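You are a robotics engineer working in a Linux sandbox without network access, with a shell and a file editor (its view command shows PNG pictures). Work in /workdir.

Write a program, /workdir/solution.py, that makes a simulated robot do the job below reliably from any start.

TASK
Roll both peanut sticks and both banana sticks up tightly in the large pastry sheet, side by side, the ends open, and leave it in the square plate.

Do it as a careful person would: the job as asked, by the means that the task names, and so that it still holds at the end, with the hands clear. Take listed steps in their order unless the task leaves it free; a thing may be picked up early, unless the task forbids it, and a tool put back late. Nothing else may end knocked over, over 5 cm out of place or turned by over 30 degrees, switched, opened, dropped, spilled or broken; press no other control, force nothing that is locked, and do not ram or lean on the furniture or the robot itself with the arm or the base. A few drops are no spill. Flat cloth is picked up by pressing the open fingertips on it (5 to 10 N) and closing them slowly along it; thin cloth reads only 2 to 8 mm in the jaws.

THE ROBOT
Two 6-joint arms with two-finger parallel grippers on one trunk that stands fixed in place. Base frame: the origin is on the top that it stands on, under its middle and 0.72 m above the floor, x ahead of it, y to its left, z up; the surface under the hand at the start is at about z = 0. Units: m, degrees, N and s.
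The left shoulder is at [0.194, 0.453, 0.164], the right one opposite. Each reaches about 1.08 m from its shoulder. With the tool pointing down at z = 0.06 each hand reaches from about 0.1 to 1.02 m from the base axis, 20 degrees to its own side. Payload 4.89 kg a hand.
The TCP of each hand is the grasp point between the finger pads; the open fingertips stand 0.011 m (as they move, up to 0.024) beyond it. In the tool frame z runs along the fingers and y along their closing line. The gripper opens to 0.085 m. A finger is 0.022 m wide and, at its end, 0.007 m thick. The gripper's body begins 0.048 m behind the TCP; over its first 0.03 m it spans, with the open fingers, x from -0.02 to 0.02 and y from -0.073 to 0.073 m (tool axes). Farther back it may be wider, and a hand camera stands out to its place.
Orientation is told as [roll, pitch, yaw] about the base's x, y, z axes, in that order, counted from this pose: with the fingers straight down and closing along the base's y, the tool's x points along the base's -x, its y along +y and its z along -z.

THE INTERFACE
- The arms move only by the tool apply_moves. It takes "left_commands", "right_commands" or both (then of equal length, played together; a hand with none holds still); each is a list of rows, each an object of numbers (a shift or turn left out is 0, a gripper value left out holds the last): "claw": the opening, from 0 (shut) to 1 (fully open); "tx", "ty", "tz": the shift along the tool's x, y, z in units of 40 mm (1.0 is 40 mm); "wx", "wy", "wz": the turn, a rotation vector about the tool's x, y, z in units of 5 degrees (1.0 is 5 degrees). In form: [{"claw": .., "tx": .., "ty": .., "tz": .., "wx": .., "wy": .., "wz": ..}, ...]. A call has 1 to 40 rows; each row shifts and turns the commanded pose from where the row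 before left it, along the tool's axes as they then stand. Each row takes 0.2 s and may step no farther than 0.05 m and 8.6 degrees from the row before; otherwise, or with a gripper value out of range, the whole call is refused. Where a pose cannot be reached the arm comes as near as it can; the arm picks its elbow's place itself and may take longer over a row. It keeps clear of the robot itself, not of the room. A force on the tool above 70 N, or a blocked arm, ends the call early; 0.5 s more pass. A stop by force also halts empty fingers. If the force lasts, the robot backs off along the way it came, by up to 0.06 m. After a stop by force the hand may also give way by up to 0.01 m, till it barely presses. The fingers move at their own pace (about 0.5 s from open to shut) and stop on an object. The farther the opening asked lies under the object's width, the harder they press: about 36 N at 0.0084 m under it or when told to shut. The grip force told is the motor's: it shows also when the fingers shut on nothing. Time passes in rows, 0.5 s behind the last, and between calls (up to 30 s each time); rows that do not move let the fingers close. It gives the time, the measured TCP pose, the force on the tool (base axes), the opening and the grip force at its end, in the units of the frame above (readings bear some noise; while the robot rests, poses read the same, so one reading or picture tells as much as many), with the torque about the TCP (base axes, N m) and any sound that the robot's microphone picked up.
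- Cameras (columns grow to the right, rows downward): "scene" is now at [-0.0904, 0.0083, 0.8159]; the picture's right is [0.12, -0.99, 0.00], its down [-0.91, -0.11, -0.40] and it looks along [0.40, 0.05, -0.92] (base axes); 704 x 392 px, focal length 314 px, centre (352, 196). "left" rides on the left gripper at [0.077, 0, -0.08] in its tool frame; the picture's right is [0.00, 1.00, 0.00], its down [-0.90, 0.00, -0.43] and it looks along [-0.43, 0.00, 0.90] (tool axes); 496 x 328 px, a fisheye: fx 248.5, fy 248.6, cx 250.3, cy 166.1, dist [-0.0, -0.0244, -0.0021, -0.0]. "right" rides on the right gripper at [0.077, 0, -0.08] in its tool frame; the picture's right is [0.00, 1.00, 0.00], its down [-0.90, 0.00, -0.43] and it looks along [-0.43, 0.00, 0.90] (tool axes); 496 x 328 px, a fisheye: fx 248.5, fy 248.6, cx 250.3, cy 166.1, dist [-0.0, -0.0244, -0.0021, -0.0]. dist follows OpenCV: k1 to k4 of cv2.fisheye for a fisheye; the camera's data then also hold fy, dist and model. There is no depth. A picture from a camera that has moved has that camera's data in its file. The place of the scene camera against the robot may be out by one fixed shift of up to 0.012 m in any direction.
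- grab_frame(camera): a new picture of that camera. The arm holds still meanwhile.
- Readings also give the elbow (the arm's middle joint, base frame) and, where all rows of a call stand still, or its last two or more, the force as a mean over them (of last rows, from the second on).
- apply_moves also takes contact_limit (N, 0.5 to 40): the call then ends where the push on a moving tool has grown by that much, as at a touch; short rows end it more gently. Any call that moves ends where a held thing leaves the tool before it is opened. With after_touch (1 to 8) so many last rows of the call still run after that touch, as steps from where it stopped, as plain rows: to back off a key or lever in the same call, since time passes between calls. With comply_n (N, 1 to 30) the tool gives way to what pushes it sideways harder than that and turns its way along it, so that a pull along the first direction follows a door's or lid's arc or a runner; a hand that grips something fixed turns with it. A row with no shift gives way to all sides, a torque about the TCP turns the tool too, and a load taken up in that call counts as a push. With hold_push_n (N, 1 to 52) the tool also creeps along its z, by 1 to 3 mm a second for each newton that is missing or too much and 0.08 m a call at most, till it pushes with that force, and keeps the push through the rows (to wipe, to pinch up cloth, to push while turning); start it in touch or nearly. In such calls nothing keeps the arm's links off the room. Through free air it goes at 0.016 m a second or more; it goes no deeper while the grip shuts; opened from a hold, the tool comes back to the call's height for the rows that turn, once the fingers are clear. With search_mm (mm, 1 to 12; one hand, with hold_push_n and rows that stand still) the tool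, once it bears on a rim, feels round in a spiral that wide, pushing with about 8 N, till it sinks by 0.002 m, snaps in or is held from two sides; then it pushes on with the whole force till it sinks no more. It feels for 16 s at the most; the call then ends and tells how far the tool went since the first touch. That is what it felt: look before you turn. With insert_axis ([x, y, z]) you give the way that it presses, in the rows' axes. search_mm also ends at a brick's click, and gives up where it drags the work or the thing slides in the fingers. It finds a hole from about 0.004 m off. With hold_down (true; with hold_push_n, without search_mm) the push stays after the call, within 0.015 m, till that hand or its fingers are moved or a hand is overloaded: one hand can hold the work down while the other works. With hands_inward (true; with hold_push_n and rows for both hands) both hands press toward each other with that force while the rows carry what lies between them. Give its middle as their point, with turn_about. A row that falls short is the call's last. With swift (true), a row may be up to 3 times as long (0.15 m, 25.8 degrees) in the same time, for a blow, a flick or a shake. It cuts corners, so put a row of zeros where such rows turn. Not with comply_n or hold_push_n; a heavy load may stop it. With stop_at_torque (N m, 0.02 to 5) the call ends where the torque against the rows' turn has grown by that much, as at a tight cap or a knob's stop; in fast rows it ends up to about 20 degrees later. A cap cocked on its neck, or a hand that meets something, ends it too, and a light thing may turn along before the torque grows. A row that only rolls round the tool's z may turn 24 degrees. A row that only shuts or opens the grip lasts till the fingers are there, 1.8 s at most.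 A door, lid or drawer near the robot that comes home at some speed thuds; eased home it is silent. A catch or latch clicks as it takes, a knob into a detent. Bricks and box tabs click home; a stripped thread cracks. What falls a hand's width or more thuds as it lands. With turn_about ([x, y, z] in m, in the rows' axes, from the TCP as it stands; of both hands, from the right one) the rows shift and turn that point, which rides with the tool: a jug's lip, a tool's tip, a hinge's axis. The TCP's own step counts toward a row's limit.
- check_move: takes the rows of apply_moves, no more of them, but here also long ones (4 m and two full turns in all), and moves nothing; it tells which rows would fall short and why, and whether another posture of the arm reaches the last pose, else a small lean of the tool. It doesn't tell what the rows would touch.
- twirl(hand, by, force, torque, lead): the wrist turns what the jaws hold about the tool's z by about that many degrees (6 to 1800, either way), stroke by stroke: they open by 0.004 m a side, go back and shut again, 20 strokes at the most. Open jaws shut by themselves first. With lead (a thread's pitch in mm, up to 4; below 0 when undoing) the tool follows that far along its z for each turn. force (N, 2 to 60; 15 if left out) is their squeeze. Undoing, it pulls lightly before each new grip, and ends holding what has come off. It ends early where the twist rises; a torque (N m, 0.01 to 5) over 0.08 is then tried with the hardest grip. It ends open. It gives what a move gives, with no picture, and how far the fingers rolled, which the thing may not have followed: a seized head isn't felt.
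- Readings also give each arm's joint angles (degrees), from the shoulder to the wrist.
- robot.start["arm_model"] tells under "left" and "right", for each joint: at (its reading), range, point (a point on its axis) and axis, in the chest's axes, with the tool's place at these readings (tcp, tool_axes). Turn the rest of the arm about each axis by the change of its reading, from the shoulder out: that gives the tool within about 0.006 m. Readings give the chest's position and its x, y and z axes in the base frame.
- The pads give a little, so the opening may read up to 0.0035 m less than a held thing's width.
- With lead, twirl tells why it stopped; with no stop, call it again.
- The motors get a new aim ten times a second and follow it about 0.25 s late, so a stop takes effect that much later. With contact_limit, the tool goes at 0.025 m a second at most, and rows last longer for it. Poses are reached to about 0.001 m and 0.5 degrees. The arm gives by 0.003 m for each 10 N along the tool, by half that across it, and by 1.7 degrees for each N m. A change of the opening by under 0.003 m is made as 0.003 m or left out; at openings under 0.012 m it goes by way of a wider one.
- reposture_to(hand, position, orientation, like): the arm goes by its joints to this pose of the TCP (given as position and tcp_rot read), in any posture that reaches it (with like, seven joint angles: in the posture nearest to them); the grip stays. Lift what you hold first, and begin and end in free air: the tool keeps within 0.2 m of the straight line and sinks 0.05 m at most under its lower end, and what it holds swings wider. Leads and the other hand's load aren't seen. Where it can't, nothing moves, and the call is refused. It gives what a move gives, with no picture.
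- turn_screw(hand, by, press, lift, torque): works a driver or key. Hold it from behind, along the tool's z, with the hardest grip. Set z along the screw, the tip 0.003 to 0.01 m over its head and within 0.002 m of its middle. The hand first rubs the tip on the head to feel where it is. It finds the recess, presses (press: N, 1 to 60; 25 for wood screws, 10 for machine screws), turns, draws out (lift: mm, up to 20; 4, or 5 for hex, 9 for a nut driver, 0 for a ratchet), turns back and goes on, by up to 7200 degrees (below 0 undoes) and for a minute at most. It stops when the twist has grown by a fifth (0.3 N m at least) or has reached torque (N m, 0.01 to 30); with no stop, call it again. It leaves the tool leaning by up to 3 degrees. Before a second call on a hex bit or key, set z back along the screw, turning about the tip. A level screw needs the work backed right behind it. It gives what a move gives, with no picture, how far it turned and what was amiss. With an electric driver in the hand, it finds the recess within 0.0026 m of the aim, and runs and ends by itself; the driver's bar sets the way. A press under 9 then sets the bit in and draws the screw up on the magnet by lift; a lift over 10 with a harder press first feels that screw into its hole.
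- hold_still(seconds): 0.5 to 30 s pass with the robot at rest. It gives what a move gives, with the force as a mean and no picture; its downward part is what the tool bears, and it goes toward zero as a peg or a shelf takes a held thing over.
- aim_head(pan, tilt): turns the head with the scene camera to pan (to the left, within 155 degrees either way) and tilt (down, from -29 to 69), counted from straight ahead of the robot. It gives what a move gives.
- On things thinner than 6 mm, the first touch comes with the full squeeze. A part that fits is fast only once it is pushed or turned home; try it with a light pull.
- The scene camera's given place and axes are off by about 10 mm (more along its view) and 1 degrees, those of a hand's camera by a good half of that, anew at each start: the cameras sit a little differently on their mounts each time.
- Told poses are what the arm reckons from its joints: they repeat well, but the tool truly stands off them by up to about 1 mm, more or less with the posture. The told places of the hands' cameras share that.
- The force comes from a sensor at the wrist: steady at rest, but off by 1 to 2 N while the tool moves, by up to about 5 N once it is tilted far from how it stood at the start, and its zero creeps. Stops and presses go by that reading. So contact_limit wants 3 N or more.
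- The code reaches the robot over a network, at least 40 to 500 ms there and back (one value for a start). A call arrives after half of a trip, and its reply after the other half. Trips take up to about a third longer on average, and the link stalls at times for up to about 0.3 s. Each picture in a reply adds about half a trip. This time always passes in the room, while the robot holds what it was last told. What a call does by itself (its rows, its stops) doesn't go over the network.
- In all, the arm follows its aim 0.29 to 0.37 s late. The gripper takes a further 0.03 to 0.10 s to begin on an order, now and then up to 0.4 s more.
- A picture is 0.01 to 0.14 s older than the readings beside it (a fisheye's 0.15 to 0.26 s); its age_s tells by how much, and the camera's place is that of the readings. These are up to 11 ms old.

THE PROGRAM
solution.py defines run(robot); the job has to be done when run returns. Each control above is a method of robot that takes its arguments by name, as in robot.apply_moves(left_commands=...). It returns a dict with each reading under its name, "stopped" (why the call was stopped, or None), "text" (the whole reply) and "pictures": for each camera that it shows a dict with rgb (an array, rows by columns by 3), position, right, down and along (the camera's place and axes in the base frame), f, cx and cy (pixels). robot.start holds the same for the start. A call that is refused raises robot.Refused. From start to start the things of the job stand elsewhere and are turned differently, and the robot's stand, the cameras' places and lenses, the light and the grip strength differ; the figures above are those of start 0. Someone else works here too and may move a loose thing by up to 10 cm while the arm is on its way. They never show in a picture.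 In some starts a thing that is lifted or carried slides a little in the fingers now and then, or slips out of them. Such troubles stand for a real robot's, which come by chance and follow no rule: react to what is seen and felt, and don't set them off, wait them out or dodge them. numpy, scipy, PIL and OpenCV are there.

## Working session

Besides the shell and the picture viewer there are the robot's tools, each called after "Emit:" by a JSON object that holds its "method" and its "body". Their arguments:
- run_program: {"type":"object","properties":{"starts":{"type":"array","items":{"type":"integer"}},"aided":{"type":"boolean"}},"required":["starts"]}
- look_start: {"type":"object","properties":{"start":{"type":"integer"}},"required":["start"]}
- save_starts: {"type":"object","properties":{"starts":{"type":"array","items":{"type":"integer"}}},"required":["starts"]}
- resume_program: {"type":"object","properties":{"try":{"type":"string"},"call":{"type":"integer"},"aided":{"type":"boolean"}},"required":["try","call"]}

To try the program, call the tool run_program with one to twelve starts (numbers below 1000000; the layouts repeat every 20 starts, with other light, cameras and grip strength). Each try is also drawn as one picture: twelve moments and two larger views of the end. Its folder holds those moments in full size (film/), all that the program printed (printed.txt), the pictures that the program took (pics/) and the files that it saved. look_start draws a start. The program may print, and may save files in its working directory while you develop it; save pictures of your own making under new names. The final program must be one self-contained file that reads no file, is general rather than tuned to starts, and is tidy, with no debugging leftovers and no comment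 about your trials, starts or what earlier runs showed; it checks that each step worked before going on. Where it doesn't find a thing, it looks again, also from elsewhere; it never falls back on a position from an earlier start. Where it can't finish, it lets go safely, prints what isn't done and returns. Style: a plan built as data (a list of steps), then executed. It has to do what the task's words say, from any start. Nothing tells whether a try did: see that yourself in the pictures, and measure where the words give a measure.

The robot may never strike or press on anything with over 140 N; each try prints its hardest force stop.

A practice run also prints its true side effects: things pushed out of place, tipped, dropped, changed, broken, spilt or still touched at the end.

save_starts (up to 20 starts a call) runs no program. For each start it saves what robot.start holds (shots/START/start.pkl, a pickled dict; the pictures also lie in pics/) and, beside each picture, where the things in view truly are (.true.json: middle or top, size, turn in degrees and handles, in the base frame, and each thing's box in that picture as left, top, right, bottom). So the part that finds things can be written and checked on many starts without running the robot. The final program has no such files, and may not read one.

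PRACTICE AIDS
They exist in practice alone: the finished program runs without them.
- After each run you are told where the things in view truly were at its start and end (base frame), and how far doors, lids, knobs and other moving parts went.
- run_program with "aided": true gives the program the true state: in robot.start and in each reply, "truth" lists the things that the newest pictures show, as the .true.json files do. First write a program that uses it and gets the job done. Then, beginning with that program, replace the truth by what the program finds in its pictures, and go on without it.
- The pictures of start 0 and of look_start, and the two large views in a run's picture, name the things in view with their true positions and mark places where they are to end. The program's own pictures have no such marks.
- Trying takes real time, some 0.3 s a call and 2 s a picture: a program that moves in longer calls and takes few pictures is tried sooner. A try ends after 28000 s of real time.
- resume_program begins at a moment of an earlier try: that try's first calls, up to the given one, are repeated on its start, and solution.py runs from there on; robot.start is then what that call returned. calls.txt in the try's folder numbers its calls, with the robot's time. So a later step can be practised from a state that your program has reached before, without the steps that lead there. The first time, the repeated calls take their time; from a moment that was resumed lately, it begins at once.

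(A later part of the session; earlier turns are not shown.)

View /tmp/a.png

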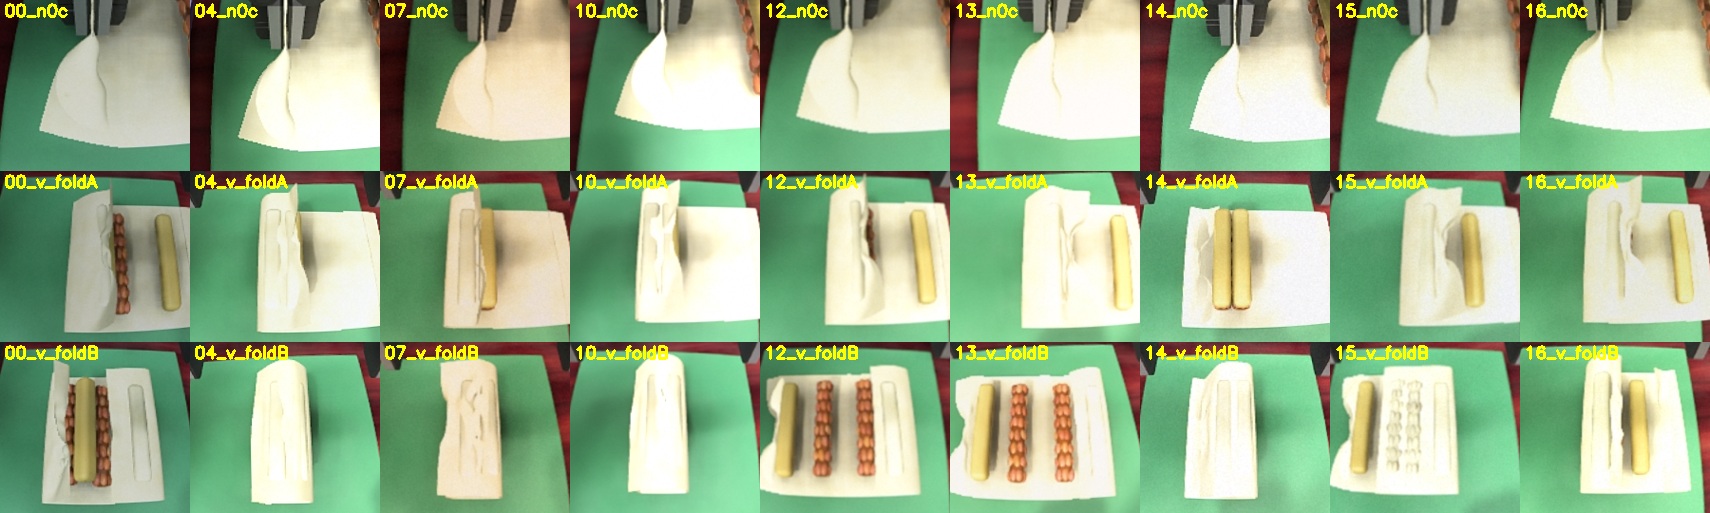

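```bash
cd /workdir; cat dev/lib.py; echo ------; cat dev/g5.py
```

```text
import time, json, pickle
import numpy as np
import cv2
from scipy.spatial.transform import Rotation as Rot

import builtins
LOG = open('log.txt', 'w')
def print(*a, **k): builtins.print(*a, file=LOG, flush=True)

R0 = np.diag([-1.0, 1.0, -1.0])
UP = np.array([0, 0, 1.0])

def rpy(r=0, p=0, y=0):
    return Rot.from_euler('xyz', [r, p, y], degrees=True).as_matrix() @ R0

def rot(axis, deg):
    a = np.asarray(axis, float)
    return Rot.from_rotvec(a / np.linalg.norm(a) * np.radians(deg)).as_matrix()

def unit(v):
    v = np.asarray(v, float)
    return v / np.linalg.norm(v)

class Halt(Exception): pass

class Bot:
    def __init__(s, robot):
        s.r = robot
        s.last = robot.start
        s.cmd = {}
        s.truth = {}
        for h in ('left', 'right'):
            s.sync(h)
        s.n = 0
    def pose(s, h):
        return np.array(s.last[h + '_position'], float), rpy(*s.last[h + '_tcp_rot'])
    def sync(s, h):
        s.cmd[h] = s.pose(h)
    def rows(s, h, way, start=None):
        """way: list of dicts p,R,w,step,deg,n"""
        p0, Ra = start or s.cmd[h]
        out = []
        for w in way:
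            p1 = np.array(w.get('p', p0), float); Rb = w.get('R', Ra)
            rv = Rot.from_matrix(Ra.T @ Rb).as_rotvec()
            n = w.get('n') or max(1, int(np.ceil(max(np.linalg.norm(p1 - p0) / w.get('step', 0.04), np.degrees(np.linalg.norm(rv)) / w.get('deg', 8.0)) - 1e-6)))
            Rc = Ra
            for i in range(n):
                t = Rc.T @ (p1 - p0) / n / 0.04
                a = np.degrees(rv) / n / 5
                row = dict(tx=t[0], ty=t[1], tz=t[2], wx=a[0], wy=a[1], wz=a[2])
                if 'w' in w:
                    ww = w['w']
                    if 'w0' in w: ww = w['w0'] + (w['w'] - w['w0']) * (i + 1) / n
                    row['claw'] = min(1.0, max(0.0, ww / 0.085))
                out.append({k: float(v) for k, v in row.items()})
                Rc = Rc @ Rot.from_rotvec(rv / n).as_matrix()
            p0, Ra = p1, Rb
        return out, (p0, Ra)
    def go(s, h, way, tag='', **kw):
        if isinstance(way, dict): way = [way]
        rows, end = s.rows(h, way)
        t0 = time.time()
        for i in range(0, len(rows), 40):
            s.last = s.r.apply_moves(**{h + '_commands': rows[i:i + 40]}, **kw)
            s.n += 1
            if s.last['stopped']: break
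        if s.last['stopped'] or kw.get('hold_push_n') or kw.get('comply_n') or np.linalg.norm(s.last[h + '_contact_force']) < 2.5 and np.linalg.norm(s.pose(h)[0] - end[0]) > 0.0008: s.sync(h)
        else: s.cmd[h] = end
        p, R = s.pose(h)
        L = s.last
        if 'short' in L['text']:
            print('SHORT:', [l for l in L['text'].split('\n') if 'short' in l]); s.sync(h)
        print(f"[{s.n}] {tag} {h} rows={len(rows)} t={L['time_s']} real={time.time()-t0:.1f} p={np.round(p,4)} err={np.round((p-end[0])*1000,1)} rot={L[h+'_tcp_rot']} F={L[h+'_contact_force']} T={L[h+'_torque']} w={L[h+'_width']} gf={L[h+'_finger_force']} {L['stopped'] or ''}", flush=True)
        if 'short by' in L['text'] or 'its limit' in (L['stopped'] or '') or 'blocked' in (L['stopped'] or ''): raise Halt(tag)
        return s.last
    def go2(s, wl, wr, tag='', **kw):
        rl, el = s.rows('left', wl); rr, er = s.rows('right', wr)
        n = max(len(rl), len(rr))
        rl += [{'tx': 0.0}] * (n - len(rl)); rr += [{'tx': 0.0}] * (n - len(rr))
        t0 = time.time()
        for i in range(0, n, 40):
            s.last = s.r.apply_moves(left_commands=rl[i:i + 40], right_commands=rr[i:i + 40], **kw)
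            s.n += 1
            if s.last['stopped']: break
        L = s.last
        for h, e in (('left', el), ('right', er)):
            if s.last['stopped'] or kw.get('hold_push_n'): s.sync(h)
            else: s.cmd[h] = e
            p, R = s.pose(h)
            print(f"[{s.n}] {tag} {h} rows={n} t={L['time_s']} real={time.time()-t0:.1f} p={np.round(p,4)} err={np.round((p-e[0])*1000,1)} rot={L[h+'_tcp_rot']} F={L[h+'_contact_force']} w={L[h+'_width']} gf={L[h+'_finger_force']} stop={L['stopped']}", flush=True)
        if 'short by' in L['text'] or L['stopped']: raise Halt(L['text'])
        return s.last
    def check(s, h, way, start=None):
        rows, end = s.rows(h, [dict(w, n=1) for w in way])
        r = s.r.check_move(**{h + '_commands': rows}); s.n += 1
        return r
    def pic(s, cam, name=None):
        t0 = time.time()
        r = s.r.grab_frame(camera=cam); s.n += 1
        p = r['pictures'][cam]
        s.seen = r.get('truth')
        if name:
            cv2.imwrite(name + '.png', p['rgb'][:, :, ::-1])
            pickle.dump((p, s.seen), open(name + '.pkl', 'wb'))
        return p

def things(truth, name):
    if isinstance(truth, dict): truth = truth.get('things', truth)
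    return [t for t in truth if t['name'].endswith(name)]

def show(truth):
    if not truth: return
    for t in things(truth, 'stick') + things(truth, 'sheet'):
        print('    ', {k: v for k, v in t.items() if k not in ('box', 'size')})

def ext(w):
    return np.sqrt(0.0571 ** 2 - (w / 2 - 0.005) ** 2) - 0.0325

def tip(p, R, w, **kw):
    """waypoint with the middle between the fingertips' ends at p"""
    return dict(p=np.asarray(p, float) - R[:, 2] * ext(w), R=R, w=w, **kw)

def shut(p, R, w0, w1, n):
    return [tip(p, R, w0 + (w1 - w0) * (i + 1) / n, n=1) for i in range(n)]

def dirv(yaw):
    return np.array([np.cos(np.radians(yaw)), np.sin(np.radians(yaw)), 0.0])

def leaning(p, yaw, lean, w, **kw):
    """tool leaning along dirv(yaw); the fingers' low corners at p"""
    R = rot(UP, yaw) @ rot([0, 1, 0], lean) @ R0
    return tip(np.asarray(p) + dirv(yaw) * 0.003 + R[:, 0] * 0.011, R, w, **kw)

def side_view(b, c, lean=36):
    Rl = rot([1, 0, 0], -lean) @ rpy(0, 0, -90)
    b.go('left', [dict(p=c + [0.03, 0.17, 0.16], R=rpy(0, 0, -90), w=0.085), dict(p=c + [0.0, 0.135, 0.045], R=Rl)], 'side')

class Plane:
    """s along u from origin o, z height; tilt > 0 leans the body toward +s"""
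    def __init__(s, o, yaw, cam=90):
        s.o = np.array([o[0], o[1], 0.0]); s.u = dirv(yaw); s.v = dirv(yaw + 90); s.yaw = yaw; s.cam = cam
    def R(s, tilt):
        return rot(s.v, tilt) @ rpy(0, 0, s.yaw + s.cam)
    def P(s, a, z, y=0):
        return s.o + s.u * a + s.v * y + UP * z
    def at(s, a, z, tilt, w, finger=0, y=0, **kw):
        """mm; finger=+1: the pad's end of the finger on the +s side is at (a, z)"""
        across = rot(s.v, tilt) @ s.u
        return tip(s.P(a / 1e3, z / 1e3, y / 1e3) - finger * across * w / 2e3, s.R(tilt), w / 1e3, **kw)

def sheet_info(b, P=None):
    for t in things(b.seen or [], 'sheet'):
        C = np.array(t['own_corners'])
        if P: C = np.c_[(C - P.o) @ P.u, (C - P.o) @ P.v, C[:, 2]]
        print('    sheet', np.round(C * 1000).astype(int).tolist(), 'top', t['top_z'], 'open', t['lies_open'])
    o = []
    for t in things(b.seen or [], 'stick'):
        c = np.array(t['centre'])
        if P: c = np.array([(c - P.o) @ P.u, (c - P.o) @ P.v, c[2]])
        o.append((t['name'][0], *np.round(c * 1000).astype(int).tolist(), t['yaw'], t['tilt']))
    print('    ', o)

def observer(b, h, c, az, lean=36, dist=0.135, z=0.05):
    """camera on the far side of the tool from c, looking at c from azimuth az"""
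    d = dirv(az)
    R = rot(np.cross(UP, d), lean) @ rpy(0, 0, az + 180)
    p = np.array([c[0], c[1], 0]) + d * dist + UP * z
    return [dict(p=p + UP * 0.12 + d * 0.01, R=R, w=0.085), dict(p=p, R=R)]

def reach(b, h, way, tag=''):
    r = b.check(h, way)
    t = r['text']
    print('CHECK', tag, 'ok' if 'every row is in reach' in t else t[:600].replace('\n', ' | '), flush=True)
    return 'every row is in reach' in t

def scoop(P, w=22, e=0.0):
    pts = [(2, 2.4, -20, 3), (2.5, 6, -23, 1), (3.5, 10, -27, 1), (7, 14, -31, 1), (11, 16, -35, 1)]
    return [P.at(e + s, z, t, w, -1, n=n) for s, z, t, n in pts] + [P.at(e + 12, 16, -35, x, -1, n=1) for x in (16, 10, 5, 0, 0)]
------
def corners(b):
    return np.array(things(b.seen, 'sheet')[0]['own_corners'])

def hover(c, z, yaw, w=0.085, **kw):
    return dict(p=[c[0], c[1], z], R=rpy(0, 0, yaw), w=w, **kw)

def spin(y0, y1, deg=23):
    n = int(np.ceil(abs(y1 - y0) / 90))
    return [dict(R=rpy(0, 0, y0 + (y1 - y0) * (i + 1) / n), deg=deg) for i in range(n)]


def over(b, P, a, r, top, t0):
    """r: free length from the stack's foot to the pinch"""
    way = [P.at(a - r * np.cos(np.radians(t)), 9 + r * np.sin(np.radians(t)), t0 + (t - 7) * (1.5 - t0) / 81, 0, n=1) for t in (15, 27, 39, 51, 63, 75, 88)]
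    r -= top - 11
    z0 = np.interp(r, [30, 45], [52, 47]); last = np.degrees(np.arccos((z0 - top) / r)); s0 = a + r * np.sin(np.radians(last))
    for tilt_end in (33, 26, 20, 14, 8):
        if reach(b, 'left', [P.at(a, 70, 0, 0), P.at(s0 + 3, z0, tilt_end + 1, 0)], f'tilt {tilt_end}'): break
    ts = np.linspace(0, last, 7)[1:]
    way += [P.at(a + r * np.sin(np.radians(t)), top + r * np.cos(np.radians(t)), 2 + t / last * (tilt_end - 2), 0, n=1) for t in ts]
    b.go('left', way, 'arc')
    b.go('left', [P.at(s0, z0, tilt_end, 7, 1, n=1), P.at(s0, z0, tilt_end, 14, 1, n=1), P.at(s0 - 8, z0 + 9, tilt_end / 2, 28, -1, n=3), P.at(s0 - 8, 62, 0, 40, -1, n=3)], 'open')

def nudge(b, P, e, d, sp, name):
    t0, w = -4, 40
    b.go('left', [P.at(e - 4, 60, t0, w, -1), P.at(e - 4, 14, t0, w, -1), P.at(e - 4, 8.5, t0, w, -1, step=0.003)], 'down')
    b.go('left', [dict(n=3)], 'press', hold_push_n=3)
    p, R = b.cmd['left']
    q = p + R[:, 2] * ext(w / 1e3) - rot(P.v, t0) @ P.u * w / 2e3
    s, z = (q - P.o) @ P.u * 1e3, q[2] * 1e3
    print('pad at', s, z)
    b.go('left', [dict(p=p + P.u * (e + d + 1 - s) / 1e3, n=4)], 'push', hold_push_n=3)
    b.go('left', [P.at(e + d + 1, z + 1.5, t0, w, -1, n=1)], 'ease')
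    b.pic('left', name + 'a'); sheet_info(b, P)
    L = b.go('left', [P.at(e + d + 2, z + 1.5, -3, 30, -1, n=1), P.at(e + d + 4, z + 1.5, -2, 20, -1, n=1), P.at(e + d + 6, z + 1.5, -1, 12, -1, n=1)] + [P.at(e + sp - x * 0.6, z + 1.5, 0, x, -1, n=1) for x in (7, 3, 0, 0)], 'shut')
    b.pic('left', name + 'c'); sheet_info(b, P)
    return L['left_width']

def clasp(b, P, m, off, g, lo):
    L = b.go('left', [P.at(m + off, 55, 0, 52), P.at(m + off, 12, 0, 52, step=0.012), P.at(m + off * 0.6, 12, 0, 46, n=1), P.at(m + off * 0.1, 12, 0, 40, n=1), P.at(m + off * 0.1, 12, 0, g, n=3)], 'grip')
    for _ in range(3):
        f = L['left_finger_force']
        if f >= lo: break
        g2 = g - np.clip((lo + 1.5 - f) / 3.5, 0.5, 1.5)
        L = b.go('left', [P.at(m + off * 0.1, 12, 0, g + 4, n=2), P.at(m + off * 0.1, 12, 0, g2, n=3)], f'regrip {g2:.1f}'); g = g2
    return g

def run(robot):
    try: job(robot)
    except Halt as e: print('HALT', e); builtins.print('HALT', e)

def job(robot):
    b = Bot(robot)
    b.seen = robot.start['truth']
    C = corners(b); c = C.mean(0); d = C[3] - C[0]; psi = np.degrees(np.arctan2(d[1], d[0]))
    plate = np.array([t for t in b.seen if t['name'] == 'plate'][0]['top'])
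    LAY = [(.181,.062),(.267,.051),(.248,0),(.25,.001),(.199,.058),(.249,.034),(.244,.005),(.184,.05),(.246,.063),(.235,-.003),(.25,.043),(.243,.052),(.269,.002),(.221,-.03),(.203,-.035),(.235,-.013),(.256,.012),(.249,.003),(.235,-.007),(.251,-.006)]
    lay = int(np.argmin(np.linalg.norm(np.array(LAY) - c[:2], axis=1)))
    a, iron = {0: (70, 0), 4: (74, 1), 7: (78, 0), 10: (70, 1), 12: (74, 0), 13: (78, 1), 14: (70, 0), 15: (74, 1), 16: (78, 0), 17: (70, 1), 18: (74, 0), 19: (78, 1)}.get(lay, (74, 1))
    print('layout', lay, 'c', c, 'psi', psi, 'a', a, 'iron', iron)
    robot.aim_head(pan=60, tilt=60)
    p = b.pose('left')[0]
    way = []
    if p[1] > 0.72:
        p = p + [0, 0.07 * (p[2] < 0.38), 0]; way.append(dict(p=p))
        p = np.r_[p[:2], 0.47]; way.append(dict(p=p))
    way += [dict(p=[0.42, 0.5, max(p[2], 0.26)]), dict(p=[0.38, 0.25, 0.26])]
    b.go2(way, [dict(p=[0.28, -0.19, 0.34], R=rpy(0, 0, -20))])
    park = [dict(p=[0.06 + 0.285 * np.cos(np.radians(t)), -0.42 + 0.285 * np.sin(np.radians(t)), 0.34], R=rpy(0, 0, -20)) for t in (65, 85, 105, 125, 145)]
    if reach(b, 'right', park, 'park'): b.go('right', park, 'park')
    else: b.go('right', [dict(p=[0.42, -0.42, 0.5], R=rpy(0, 0, -20))] + [dict(p=[0.06 + 0.33 * np.cos(np.radians(t)), -0.42 + 0.33 * np.sin(np.radians(t)), 0.5], R=rpy(0, 0, t / 3)) for t in (-30, -60, -90, -115, -135)], 'park2')
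    print(b.last['right_joint angles'], b.last['right_elbow'])
    b.go('left', hover(c, 0.2, psi))
    b.pic('left', 'v_cal0')
    b.go('left', spin(psi, psi - 180)); b.pic('left', 'v_cal1')
    b.go('left', spin(psi - 180, psi - 93) + [dict(p=[c[0], c[1], 0.15])]); b.pic('left', 'v_cal2')
    # twist
    c1 = c - dirv(psi + 90) * 0.016
    Q = rot(UP, 90)[:2, :2]
    f = np.r_[np.linalg.solve(np.eye(2) - Q, c1[:2] - Q @ c[:2]), 0.008]
    R = rpy(0, 0, psi - 93); w = 0.05
    b.go('left', [tip(f + UP * 0.03, R, w), tip(f + UP * 0.006, R, w, step=0.03), tip(f - UP * 0.0007, R, w, n=2)], 'down')
    p, R = b.cmd['left']
    b.go('left', [dict(R=rot(UP, 95.5) @ R, n=12)], 'twist', hold_push_n=6)
    b.go('left', [tip(f + UP * 0.04, rpy(0, 0, psi), w, step=0.02), hover(c, 0.17, psi)], 'up')
    b.pic('left', 'v_twist'); sheet_info(b)
    C = corners(b)
    o = np.argsort(C[:, 1]); eA = C[o[:2]].mean(0); eB = C[o[2:]].mean(0)
    u = unit((eB - eA) * [1, 1, 0]); th = np.degrees(np.arctan2(u[1], u[0]))
    edge = ((c - dirv(psi + 90) * 0.102) - eA) @ u * 1000
    print('th-psi', th - psi, 'overhang', edge)
    P = Plane(eB, th - 180, cam=90); yaw = th - 90
    # stack
    for k, kind in enumerate(('peanut stick', 'banana stick')):
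        m = np.mean([t['centre'] for t in things(robot.start['truth'], kind)], 0); ys = things(robot.start['truth'], kind)[0]['yaw']
        for L in (20, 28, 36, 44):
            if reach(b, 'left', [leaning([m[0], m[1] + 0.005, 0.07], ys, L, 0.085), leaning([m[0], m[1] + 0.005, 0.006], ys, L, 0.085)], f'lean {L}'): break
        b.go('left', [leaning([m[0] + 0.03, m[1] - 0.05, 0.12], ys, L, 0.085), leaning([m[0], m[1], 0.07], ys, L, 0.085)], 'over')
        b.pic('left', f'v_tray{k}'); sheet_info(b)
        pair = things(b.seen, kind)
        m = np.mean([t['centre'] for t in pair], 0); m[2] = 0.0062; ys = (pair[0]['yaw'] + 90) % 180 - 90; g = (0.031, 0.030)[k]
        b.go('left', [leaning(m + [0, 0, 0.025], ys, L, 0.066), leaning(m, ys, L, 0.066, step=0.01)] + [leaning(m, ys, L, w, n=1) for w in np.linspace(0.062, 0.034, 7)] + [leaning(m, ys, L, g, n=3)], 'gather')
        q = P.P((a + 16) / 1e3, 0.0117 + 0.016 * k)
        b.go('left', [leaning(m + [0, 0, 0.05], ys, L, g, step=0.015), leaning(q + [0, 0, 0.035], yaw, L, g)], 'carry')
        b.pic('left', f'v_carry{k}')
        b.go('left', [leaning(q, yaw, L, g, step=0.01), dict(n=1), leaning(q, yaw, L, 0.038, n=3), leaning(q + [0, 0, 0.05], yaw, L, 0.038, step=0.015)], 'place')
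        b.go('left', hover(q, 0.13, yaw)); b.pic('left', f'v_stack{k}'); sheet_info(b, P)
    m = a + 16
    b.go('left', [P.at(m, 50, 0, 39), P.at(m, 11.5, 0, 39, step=0.01), dict(n=1), P.at(m, 11.5, 0, 35, n=1), P.at(m, 11.5, 0, 31.8, n=2)], 'square')
    b.go('left', [P.at(m, 11.5, 0, 39, n=2), P.at(m, 60, 0, 39, step=0.016)], 'leave')
    for i in range(2):
        sp = 22 + 4 * i
        w = nudge(b, P, 0, 10 + 4 * i, sp, f'n{i}')
        print('NUDGE', i, w)
        if w > 0.0004: break
        b.go('left', [dict(w=0.022, n=2), P.at(20, 70, 0, 22)], 'again')
    else: raise Halt('no edge')
    over(b, P, a, a - sp, 41, 0)
    if iron:
        b.pic('left', 'v_iron'); sheet_info(b, P)
        b.go('left', [P.at(a - 2, 56, 0, 40, -1, n=2), P.at(a + 4, 44.5, 0, 40, -1, n=2), P.at(a + 34, 44, 0, 40, -1, n=5), P.at(a + 34, 60, 0, 40, -1, n=1)], 'iron')
    b.go('left', hover(P.P(m / 1e3, 0), 0.14, yaw)); b.pic('left', 'v_foldA'); sheet_info(b, P)
    C = corners(b); e = max(((C[:2].mean(0) - P.o) @ P.u), ((C[2:].mean(0) - P.o) @ P.u)) * 1000
    ms = m + e - 198
    print('tail end', e, 'stack', ms)
    P = Plane(P.P(e / 1e3, 0), th, cam=-90); m = e - ms
    b.go('left', [P.at(5, 70, -10, 22), P.at(-6, 30, -20, 22, -1), P.at(-5, 8, -20, 22, -1, step=0.02)], 'to edge')
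    if b.go('left', [P.at(-5, 2.3, -20, 22, -1, n=2)] + scoop(P), 'scoop')['left_width'] < 0.0004: raise Halt('scoop')
    over(b, P, m - 16.5, m - 16.5 - 11, 42, -35)
    b.go('left', hover(P.P(m / 1e3, 0), 0.14, yaw)); b.pic('left', 'v_foldB'); sheet_info(b, P)
    g = clasp(b, P, m, 5, 33.4, 6)
    D = Plane(plate - dirv(33) * 0.012, 33, cam=-90)
    b.go('left', [P.at(m, 20, 0, g, n=1), P.at(m, 70, 0, g, n=3), dict(R=D.R(0), deg=23), D.at(0, 70, 0, g)], 'carry')
    b.pic('left', 'v_plate')
    b.go('left', [D.at(0, 25, 0, g), D.at(0, 7.8, 0, g, step=0.008)], 'down')
    b.go('left', [D.at(0, 7.8, 0, 42, n=2), D.at(0, 60, 0, 42, step=0.015), dict(p=D.P(0, 0.12), w=0.085)], 'release')
    b.pic('left', 'v_end'); sheet_info(b, D)
    way = observer(b, 'left', D.o, 123, lean=20, dist=0.09, z=0.09)[1:]
    if reach(b, 'left', way, 'obs'):
        b.go('left', way, 'observer'); b.pic('left', 's50')
```

```bash
cd /workdir; cat dev/e25.py; echo -----; cat dev/mk.sh dev/two.sh dev/log.sh dev/brief.py dev/cam.py dev/side.py dev/tm.py; ls runs | tail -30
```

```text
def run(robot):
    b = Bot(robot)
    def frame():
        b.pic('left')
        C = np.array(things(b.seen, 'sheet')[0]['own_corners']); o = np.argsort(C[:, 1])
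        eA = C[o[:2]].mean(0); eB = C[o[2:]].mean(0); u = eA - eB
        return Plane(eB, np.degrees(np.arctan2(u[1], u[0])), cam=90)
    k = [0]
    def look():
        b.pic('left', f'l{k[0]}'); sheet_info(b, P); b.pic('right', f's{k[0]}'); k[0] += 1
    P = frame()
    t0, w, d, sp = -4, 40, 10, 20
    a = 93
    b.go('left', [P.at(-4, 60, t0, w, -1)], 'over')
    way = observer(b, 'right', P.P(0.05, 0), 205, dist=0.135)
    if reach(b, 'right', way[1:]): b.go('right', way[1:], 'observer')
    b.go('left', [P.at(-4, 14, t0, w, -1), P.at(-4, 8.5, t0, w, -1, step=0.003)], 'down')
    b.go('left', [dict(n=3)], 'press', hold_push_n=3)
    p, R = b.cmd['left']
    q = p + R[:, 2] * ext(w / 1e3) - rot(P.v, t0) @ P.u * w / 2e3
    s, z = (q - P.o) @ P.u * 1e3, q[2] * 1e3
    print('pad at', s, z)
    b.go('left', [dict(p=p + P.u * (d + 1 - s) / 1e3, n=4)], 'push', hold_push_n=3)
    look()
    b.sync('left')
    b.go('left', [P.at(d + 2, z + 1.5, -3, 30, -1, n=1), P.at(d + 4, z + 1.5, -2, 20, -1, n=1), P.at(d + 5, z + 1.5, -1, 12, -1, n=1)], 'half')
    look()
    b.go('left', [P.at(sp - x / 2, z + 1.5, 0, x, -1, n=1) for x in (7, 3, 0, 0)], 'shut')
    look()
    r = a - sp - 1
    b.go('left', [P.at(a - r * np.cos(np.radians(t)), 10 + r * np.sin(np.radians(t)), 0, 0, n=1) for t in (8, 18, 30)], 'arc')
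    look()
    b.go('left', [P.at(a - r * np.cos(np.radians(t)), 10 + r * np.sin(np.radians(t)), 0, 0, n=1) for t in (42, 54, 66, 78, 88)], 'arc')
    look()
    r -= 31; z0 = 50; last = np.degrees(np.arccos((z0 - 41) / r)); s0 = a + r * np.sin(np.radians(last))
    b.go('left', [P.at(a + r * np.sin(np.radians(t)), 41 + r * np.cos(np.radians(t)), t / last * 33, 0, n=1) for t in np.linspace(0, last, 7)[1:]], 'arc')
    look()
    b.go('left', [P.at(s0, z0, 33, 7, 1, n=1), P.at(s0, z0, 33, 14, 1, n=1), P.at(s0 - 8, z0 + 9, 16, 28, -1, n=3), P.at(s0 - 8, 62, 0, 40, -1, n=3)], 'open')
    look()
    b.go('left', [P.at(a + 16, 110, 0, 85)], 'up')
    look()
-----
#!/bin/bash
cd /workdir/dev && cat lib.py "$@" > ../solution.py && python3 -m py_compile ../solution.py && date
#!/bin/bash
# two.sh: log and both cameras of the newest run
R=$(ls -d /workdir/runs/* | tail -1); /workdir/dev/log.sh $R 130 | sed -E "s/, -?[0-9.]+, [0-9]+\)/)/g; s/ t=[0-9.]+ p=.*F=/ F=/"; cd $R
python3 ../../dev/side.py /tmp/a.png 4 130 370 80 270 1.5 $(ls l*.png | sort -V); python3 ../../dev/side.py /tmp/b.png 4 130 370 ${1:-10} $((${1:-10}+170)) 1.5 $(ls s*.png | sort -V); python3 -c "
import cv2,numpy as np
cv2.imwrite('/tmp/a.png',np.vstack([cv2.imread('/tmp/a.png'),cv2.imread('/tmp/b.png')]))"
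#!/bin/bash
f="$1"/log.txt; [ -f $f ] || f="$1"/printed.txt
sed -E 's/ T=\[[^]]*\]//; s/ rows=[0-9]+//; s/ left//; s/; the commanded pose.*//; s/ real=[0-9.]+//; s/ err=\[[^]]*\]//' $f | cut -c1-${2:-210}
import sys,re
for d in sys.argv[1:]:
    L=open(d+'/log.txt').read().split('\n')
    print('==',d[5:],re.sub(r'c \[.*\] psi','psi',L[0])[:70], [l[:60] for l in L if l.startswith('th-psi')])
    on=False;tag=''
    for i,l in enumerate(L):
        if '] leave' in l: on=True
        if not on: continue
        m=re.match(r'\[\d+\] (.*?) ?left .* F=(\[.*?\]) .*w=([\d.]+) gf=([\d.]+) (.*)',l)
        if m:
            tag=m[1]
            if tag.startswith(('grip','regrip','scoop','carry','shut')) or m[5].strip(): print(f'  {tag} w={float(m[3])*1000:.1f} f={m[4]}'+(' F='+m[2] if abs(eval(m[2])[2])>3 else '')+(' '+m[5][:60] if m[5].strip() else ''),end=';')
        elif l.startswith('    sheet'):
            c=eval(l[10:l.index(' top')]); st=eval(L[i+1].strip()) if L[i+1].startswith('     [') else []
            print('\n   @'+tag,' '.join(f'({a},{b},{z})' for a,b,z in c),'|',' '.join(f'{t[0]}{t[1]},{t[3]}'+(f'/{t[5]}' if t[5]>5 else '') for t in st))
    print()
import numpy as np, cv2, pickle
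def project(p, X):
    X = np.asarray(X, float) - np.array(p['position'])
    x = X @ np.array(p['right']); y = X @ np.array(p['down']); z = X @ np.array(p['along'])
    if p.get('dist') is None or p.get('model') != 'fisheye':
        return np.stack([p['cx'] + p['f'] * x / z, p['cy'] + p.get('fy', p['f']) * y / z], -1)
    r = np.hypot(x, y) + 1e-12; t = np.arctan2(r, z); k = p['dist']
    d = t * (1 + k[0] * t**2 + k[1] * t**4 + k[2] * t**6 + k[3] * t**8)
    return np.stack([p['cx'] + p['f'] * d * x / r, p['cy'] + p['fy'] * d * y / r], -1)
def warp(p, o, u, v, s0, s1, t0, t1, px=4):
    S, T = np.meshgrid(np.arange(s0, s1, 1 / px), np.arange(t1, t0, -1 / px))
    X = np.asarray(o) + S[..., None] * np.asarray(u) / 1e3 + T[..., None] * np.asarray(v) / 1e3
    q = project(p, X).astype(np.float32)
    return cv2.remap(p['rgb'], q[..., 0], q[..., 1], cv2.INTER_CUBIC)
import sys, cv2, numpy as np, os
# side.py out cols x0 x1 y0 y1 scale files (pictures are turned upright)
out, cols = sys.argv[1], int(sys.argv[2]); x0,x1,y0,y1=map(int,sys.argv[3:7]); sc=float(sys.argv[7])
ims=[]
for f in sys.argv[8:]:
    im=cv2.imread(f)
    if im is None: continue
    im=im[::-1,::-1][y0:y1,x0:x1]
    im=cv2.resize(im,None,fx=sc,fy=sc,interpolation=cv2.INTER_CUBIC)
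    cv2.putText(im,os.path.basename(f)[:-4],(4,16),0,0.55,(0,255,255),2)
    ims.append(im)
while len(ims)%cols: ims.append(ims[0]*0)
cv2.imwrite(out,np.vstack([np.hstack(ims[i:i+cols]) for i in range(0,len(ims),cols)]))
import sys,re
for d in sys.argv[1:]:
  for l in open(d+'/log.txt'):
    m=re.match(r'\[(\d+)\] (.*?) ?left rows=(\d+) t=([\d.]+) real=([\d.]+) p=\[(.*?)\].* F=\[(.*?)\]',l)
    if m:
        n=int(m[3]); z=float(m[6].split()[2])
        print(f"{m[2]}:z{z*1000:.1f},F{m[7].split()[2]},x{float(m[5])/(n*0.2+0.5):.1f}",end=' | ')
  print('\n')
026_start18
026_start19
026_start4
026_start7
027_start6
028_start0
028_start10
028_start12
028_start13
028_start14
028_start15
028_start16
028_start17
028_start18
028_start19
028_start4
028_start7
029_start0
029_start7
030_start6
031_start6
032_start0
032_start10
032_start12
032_start13
032_start14
032_start15
032_start16
032_start4
032_start7
```

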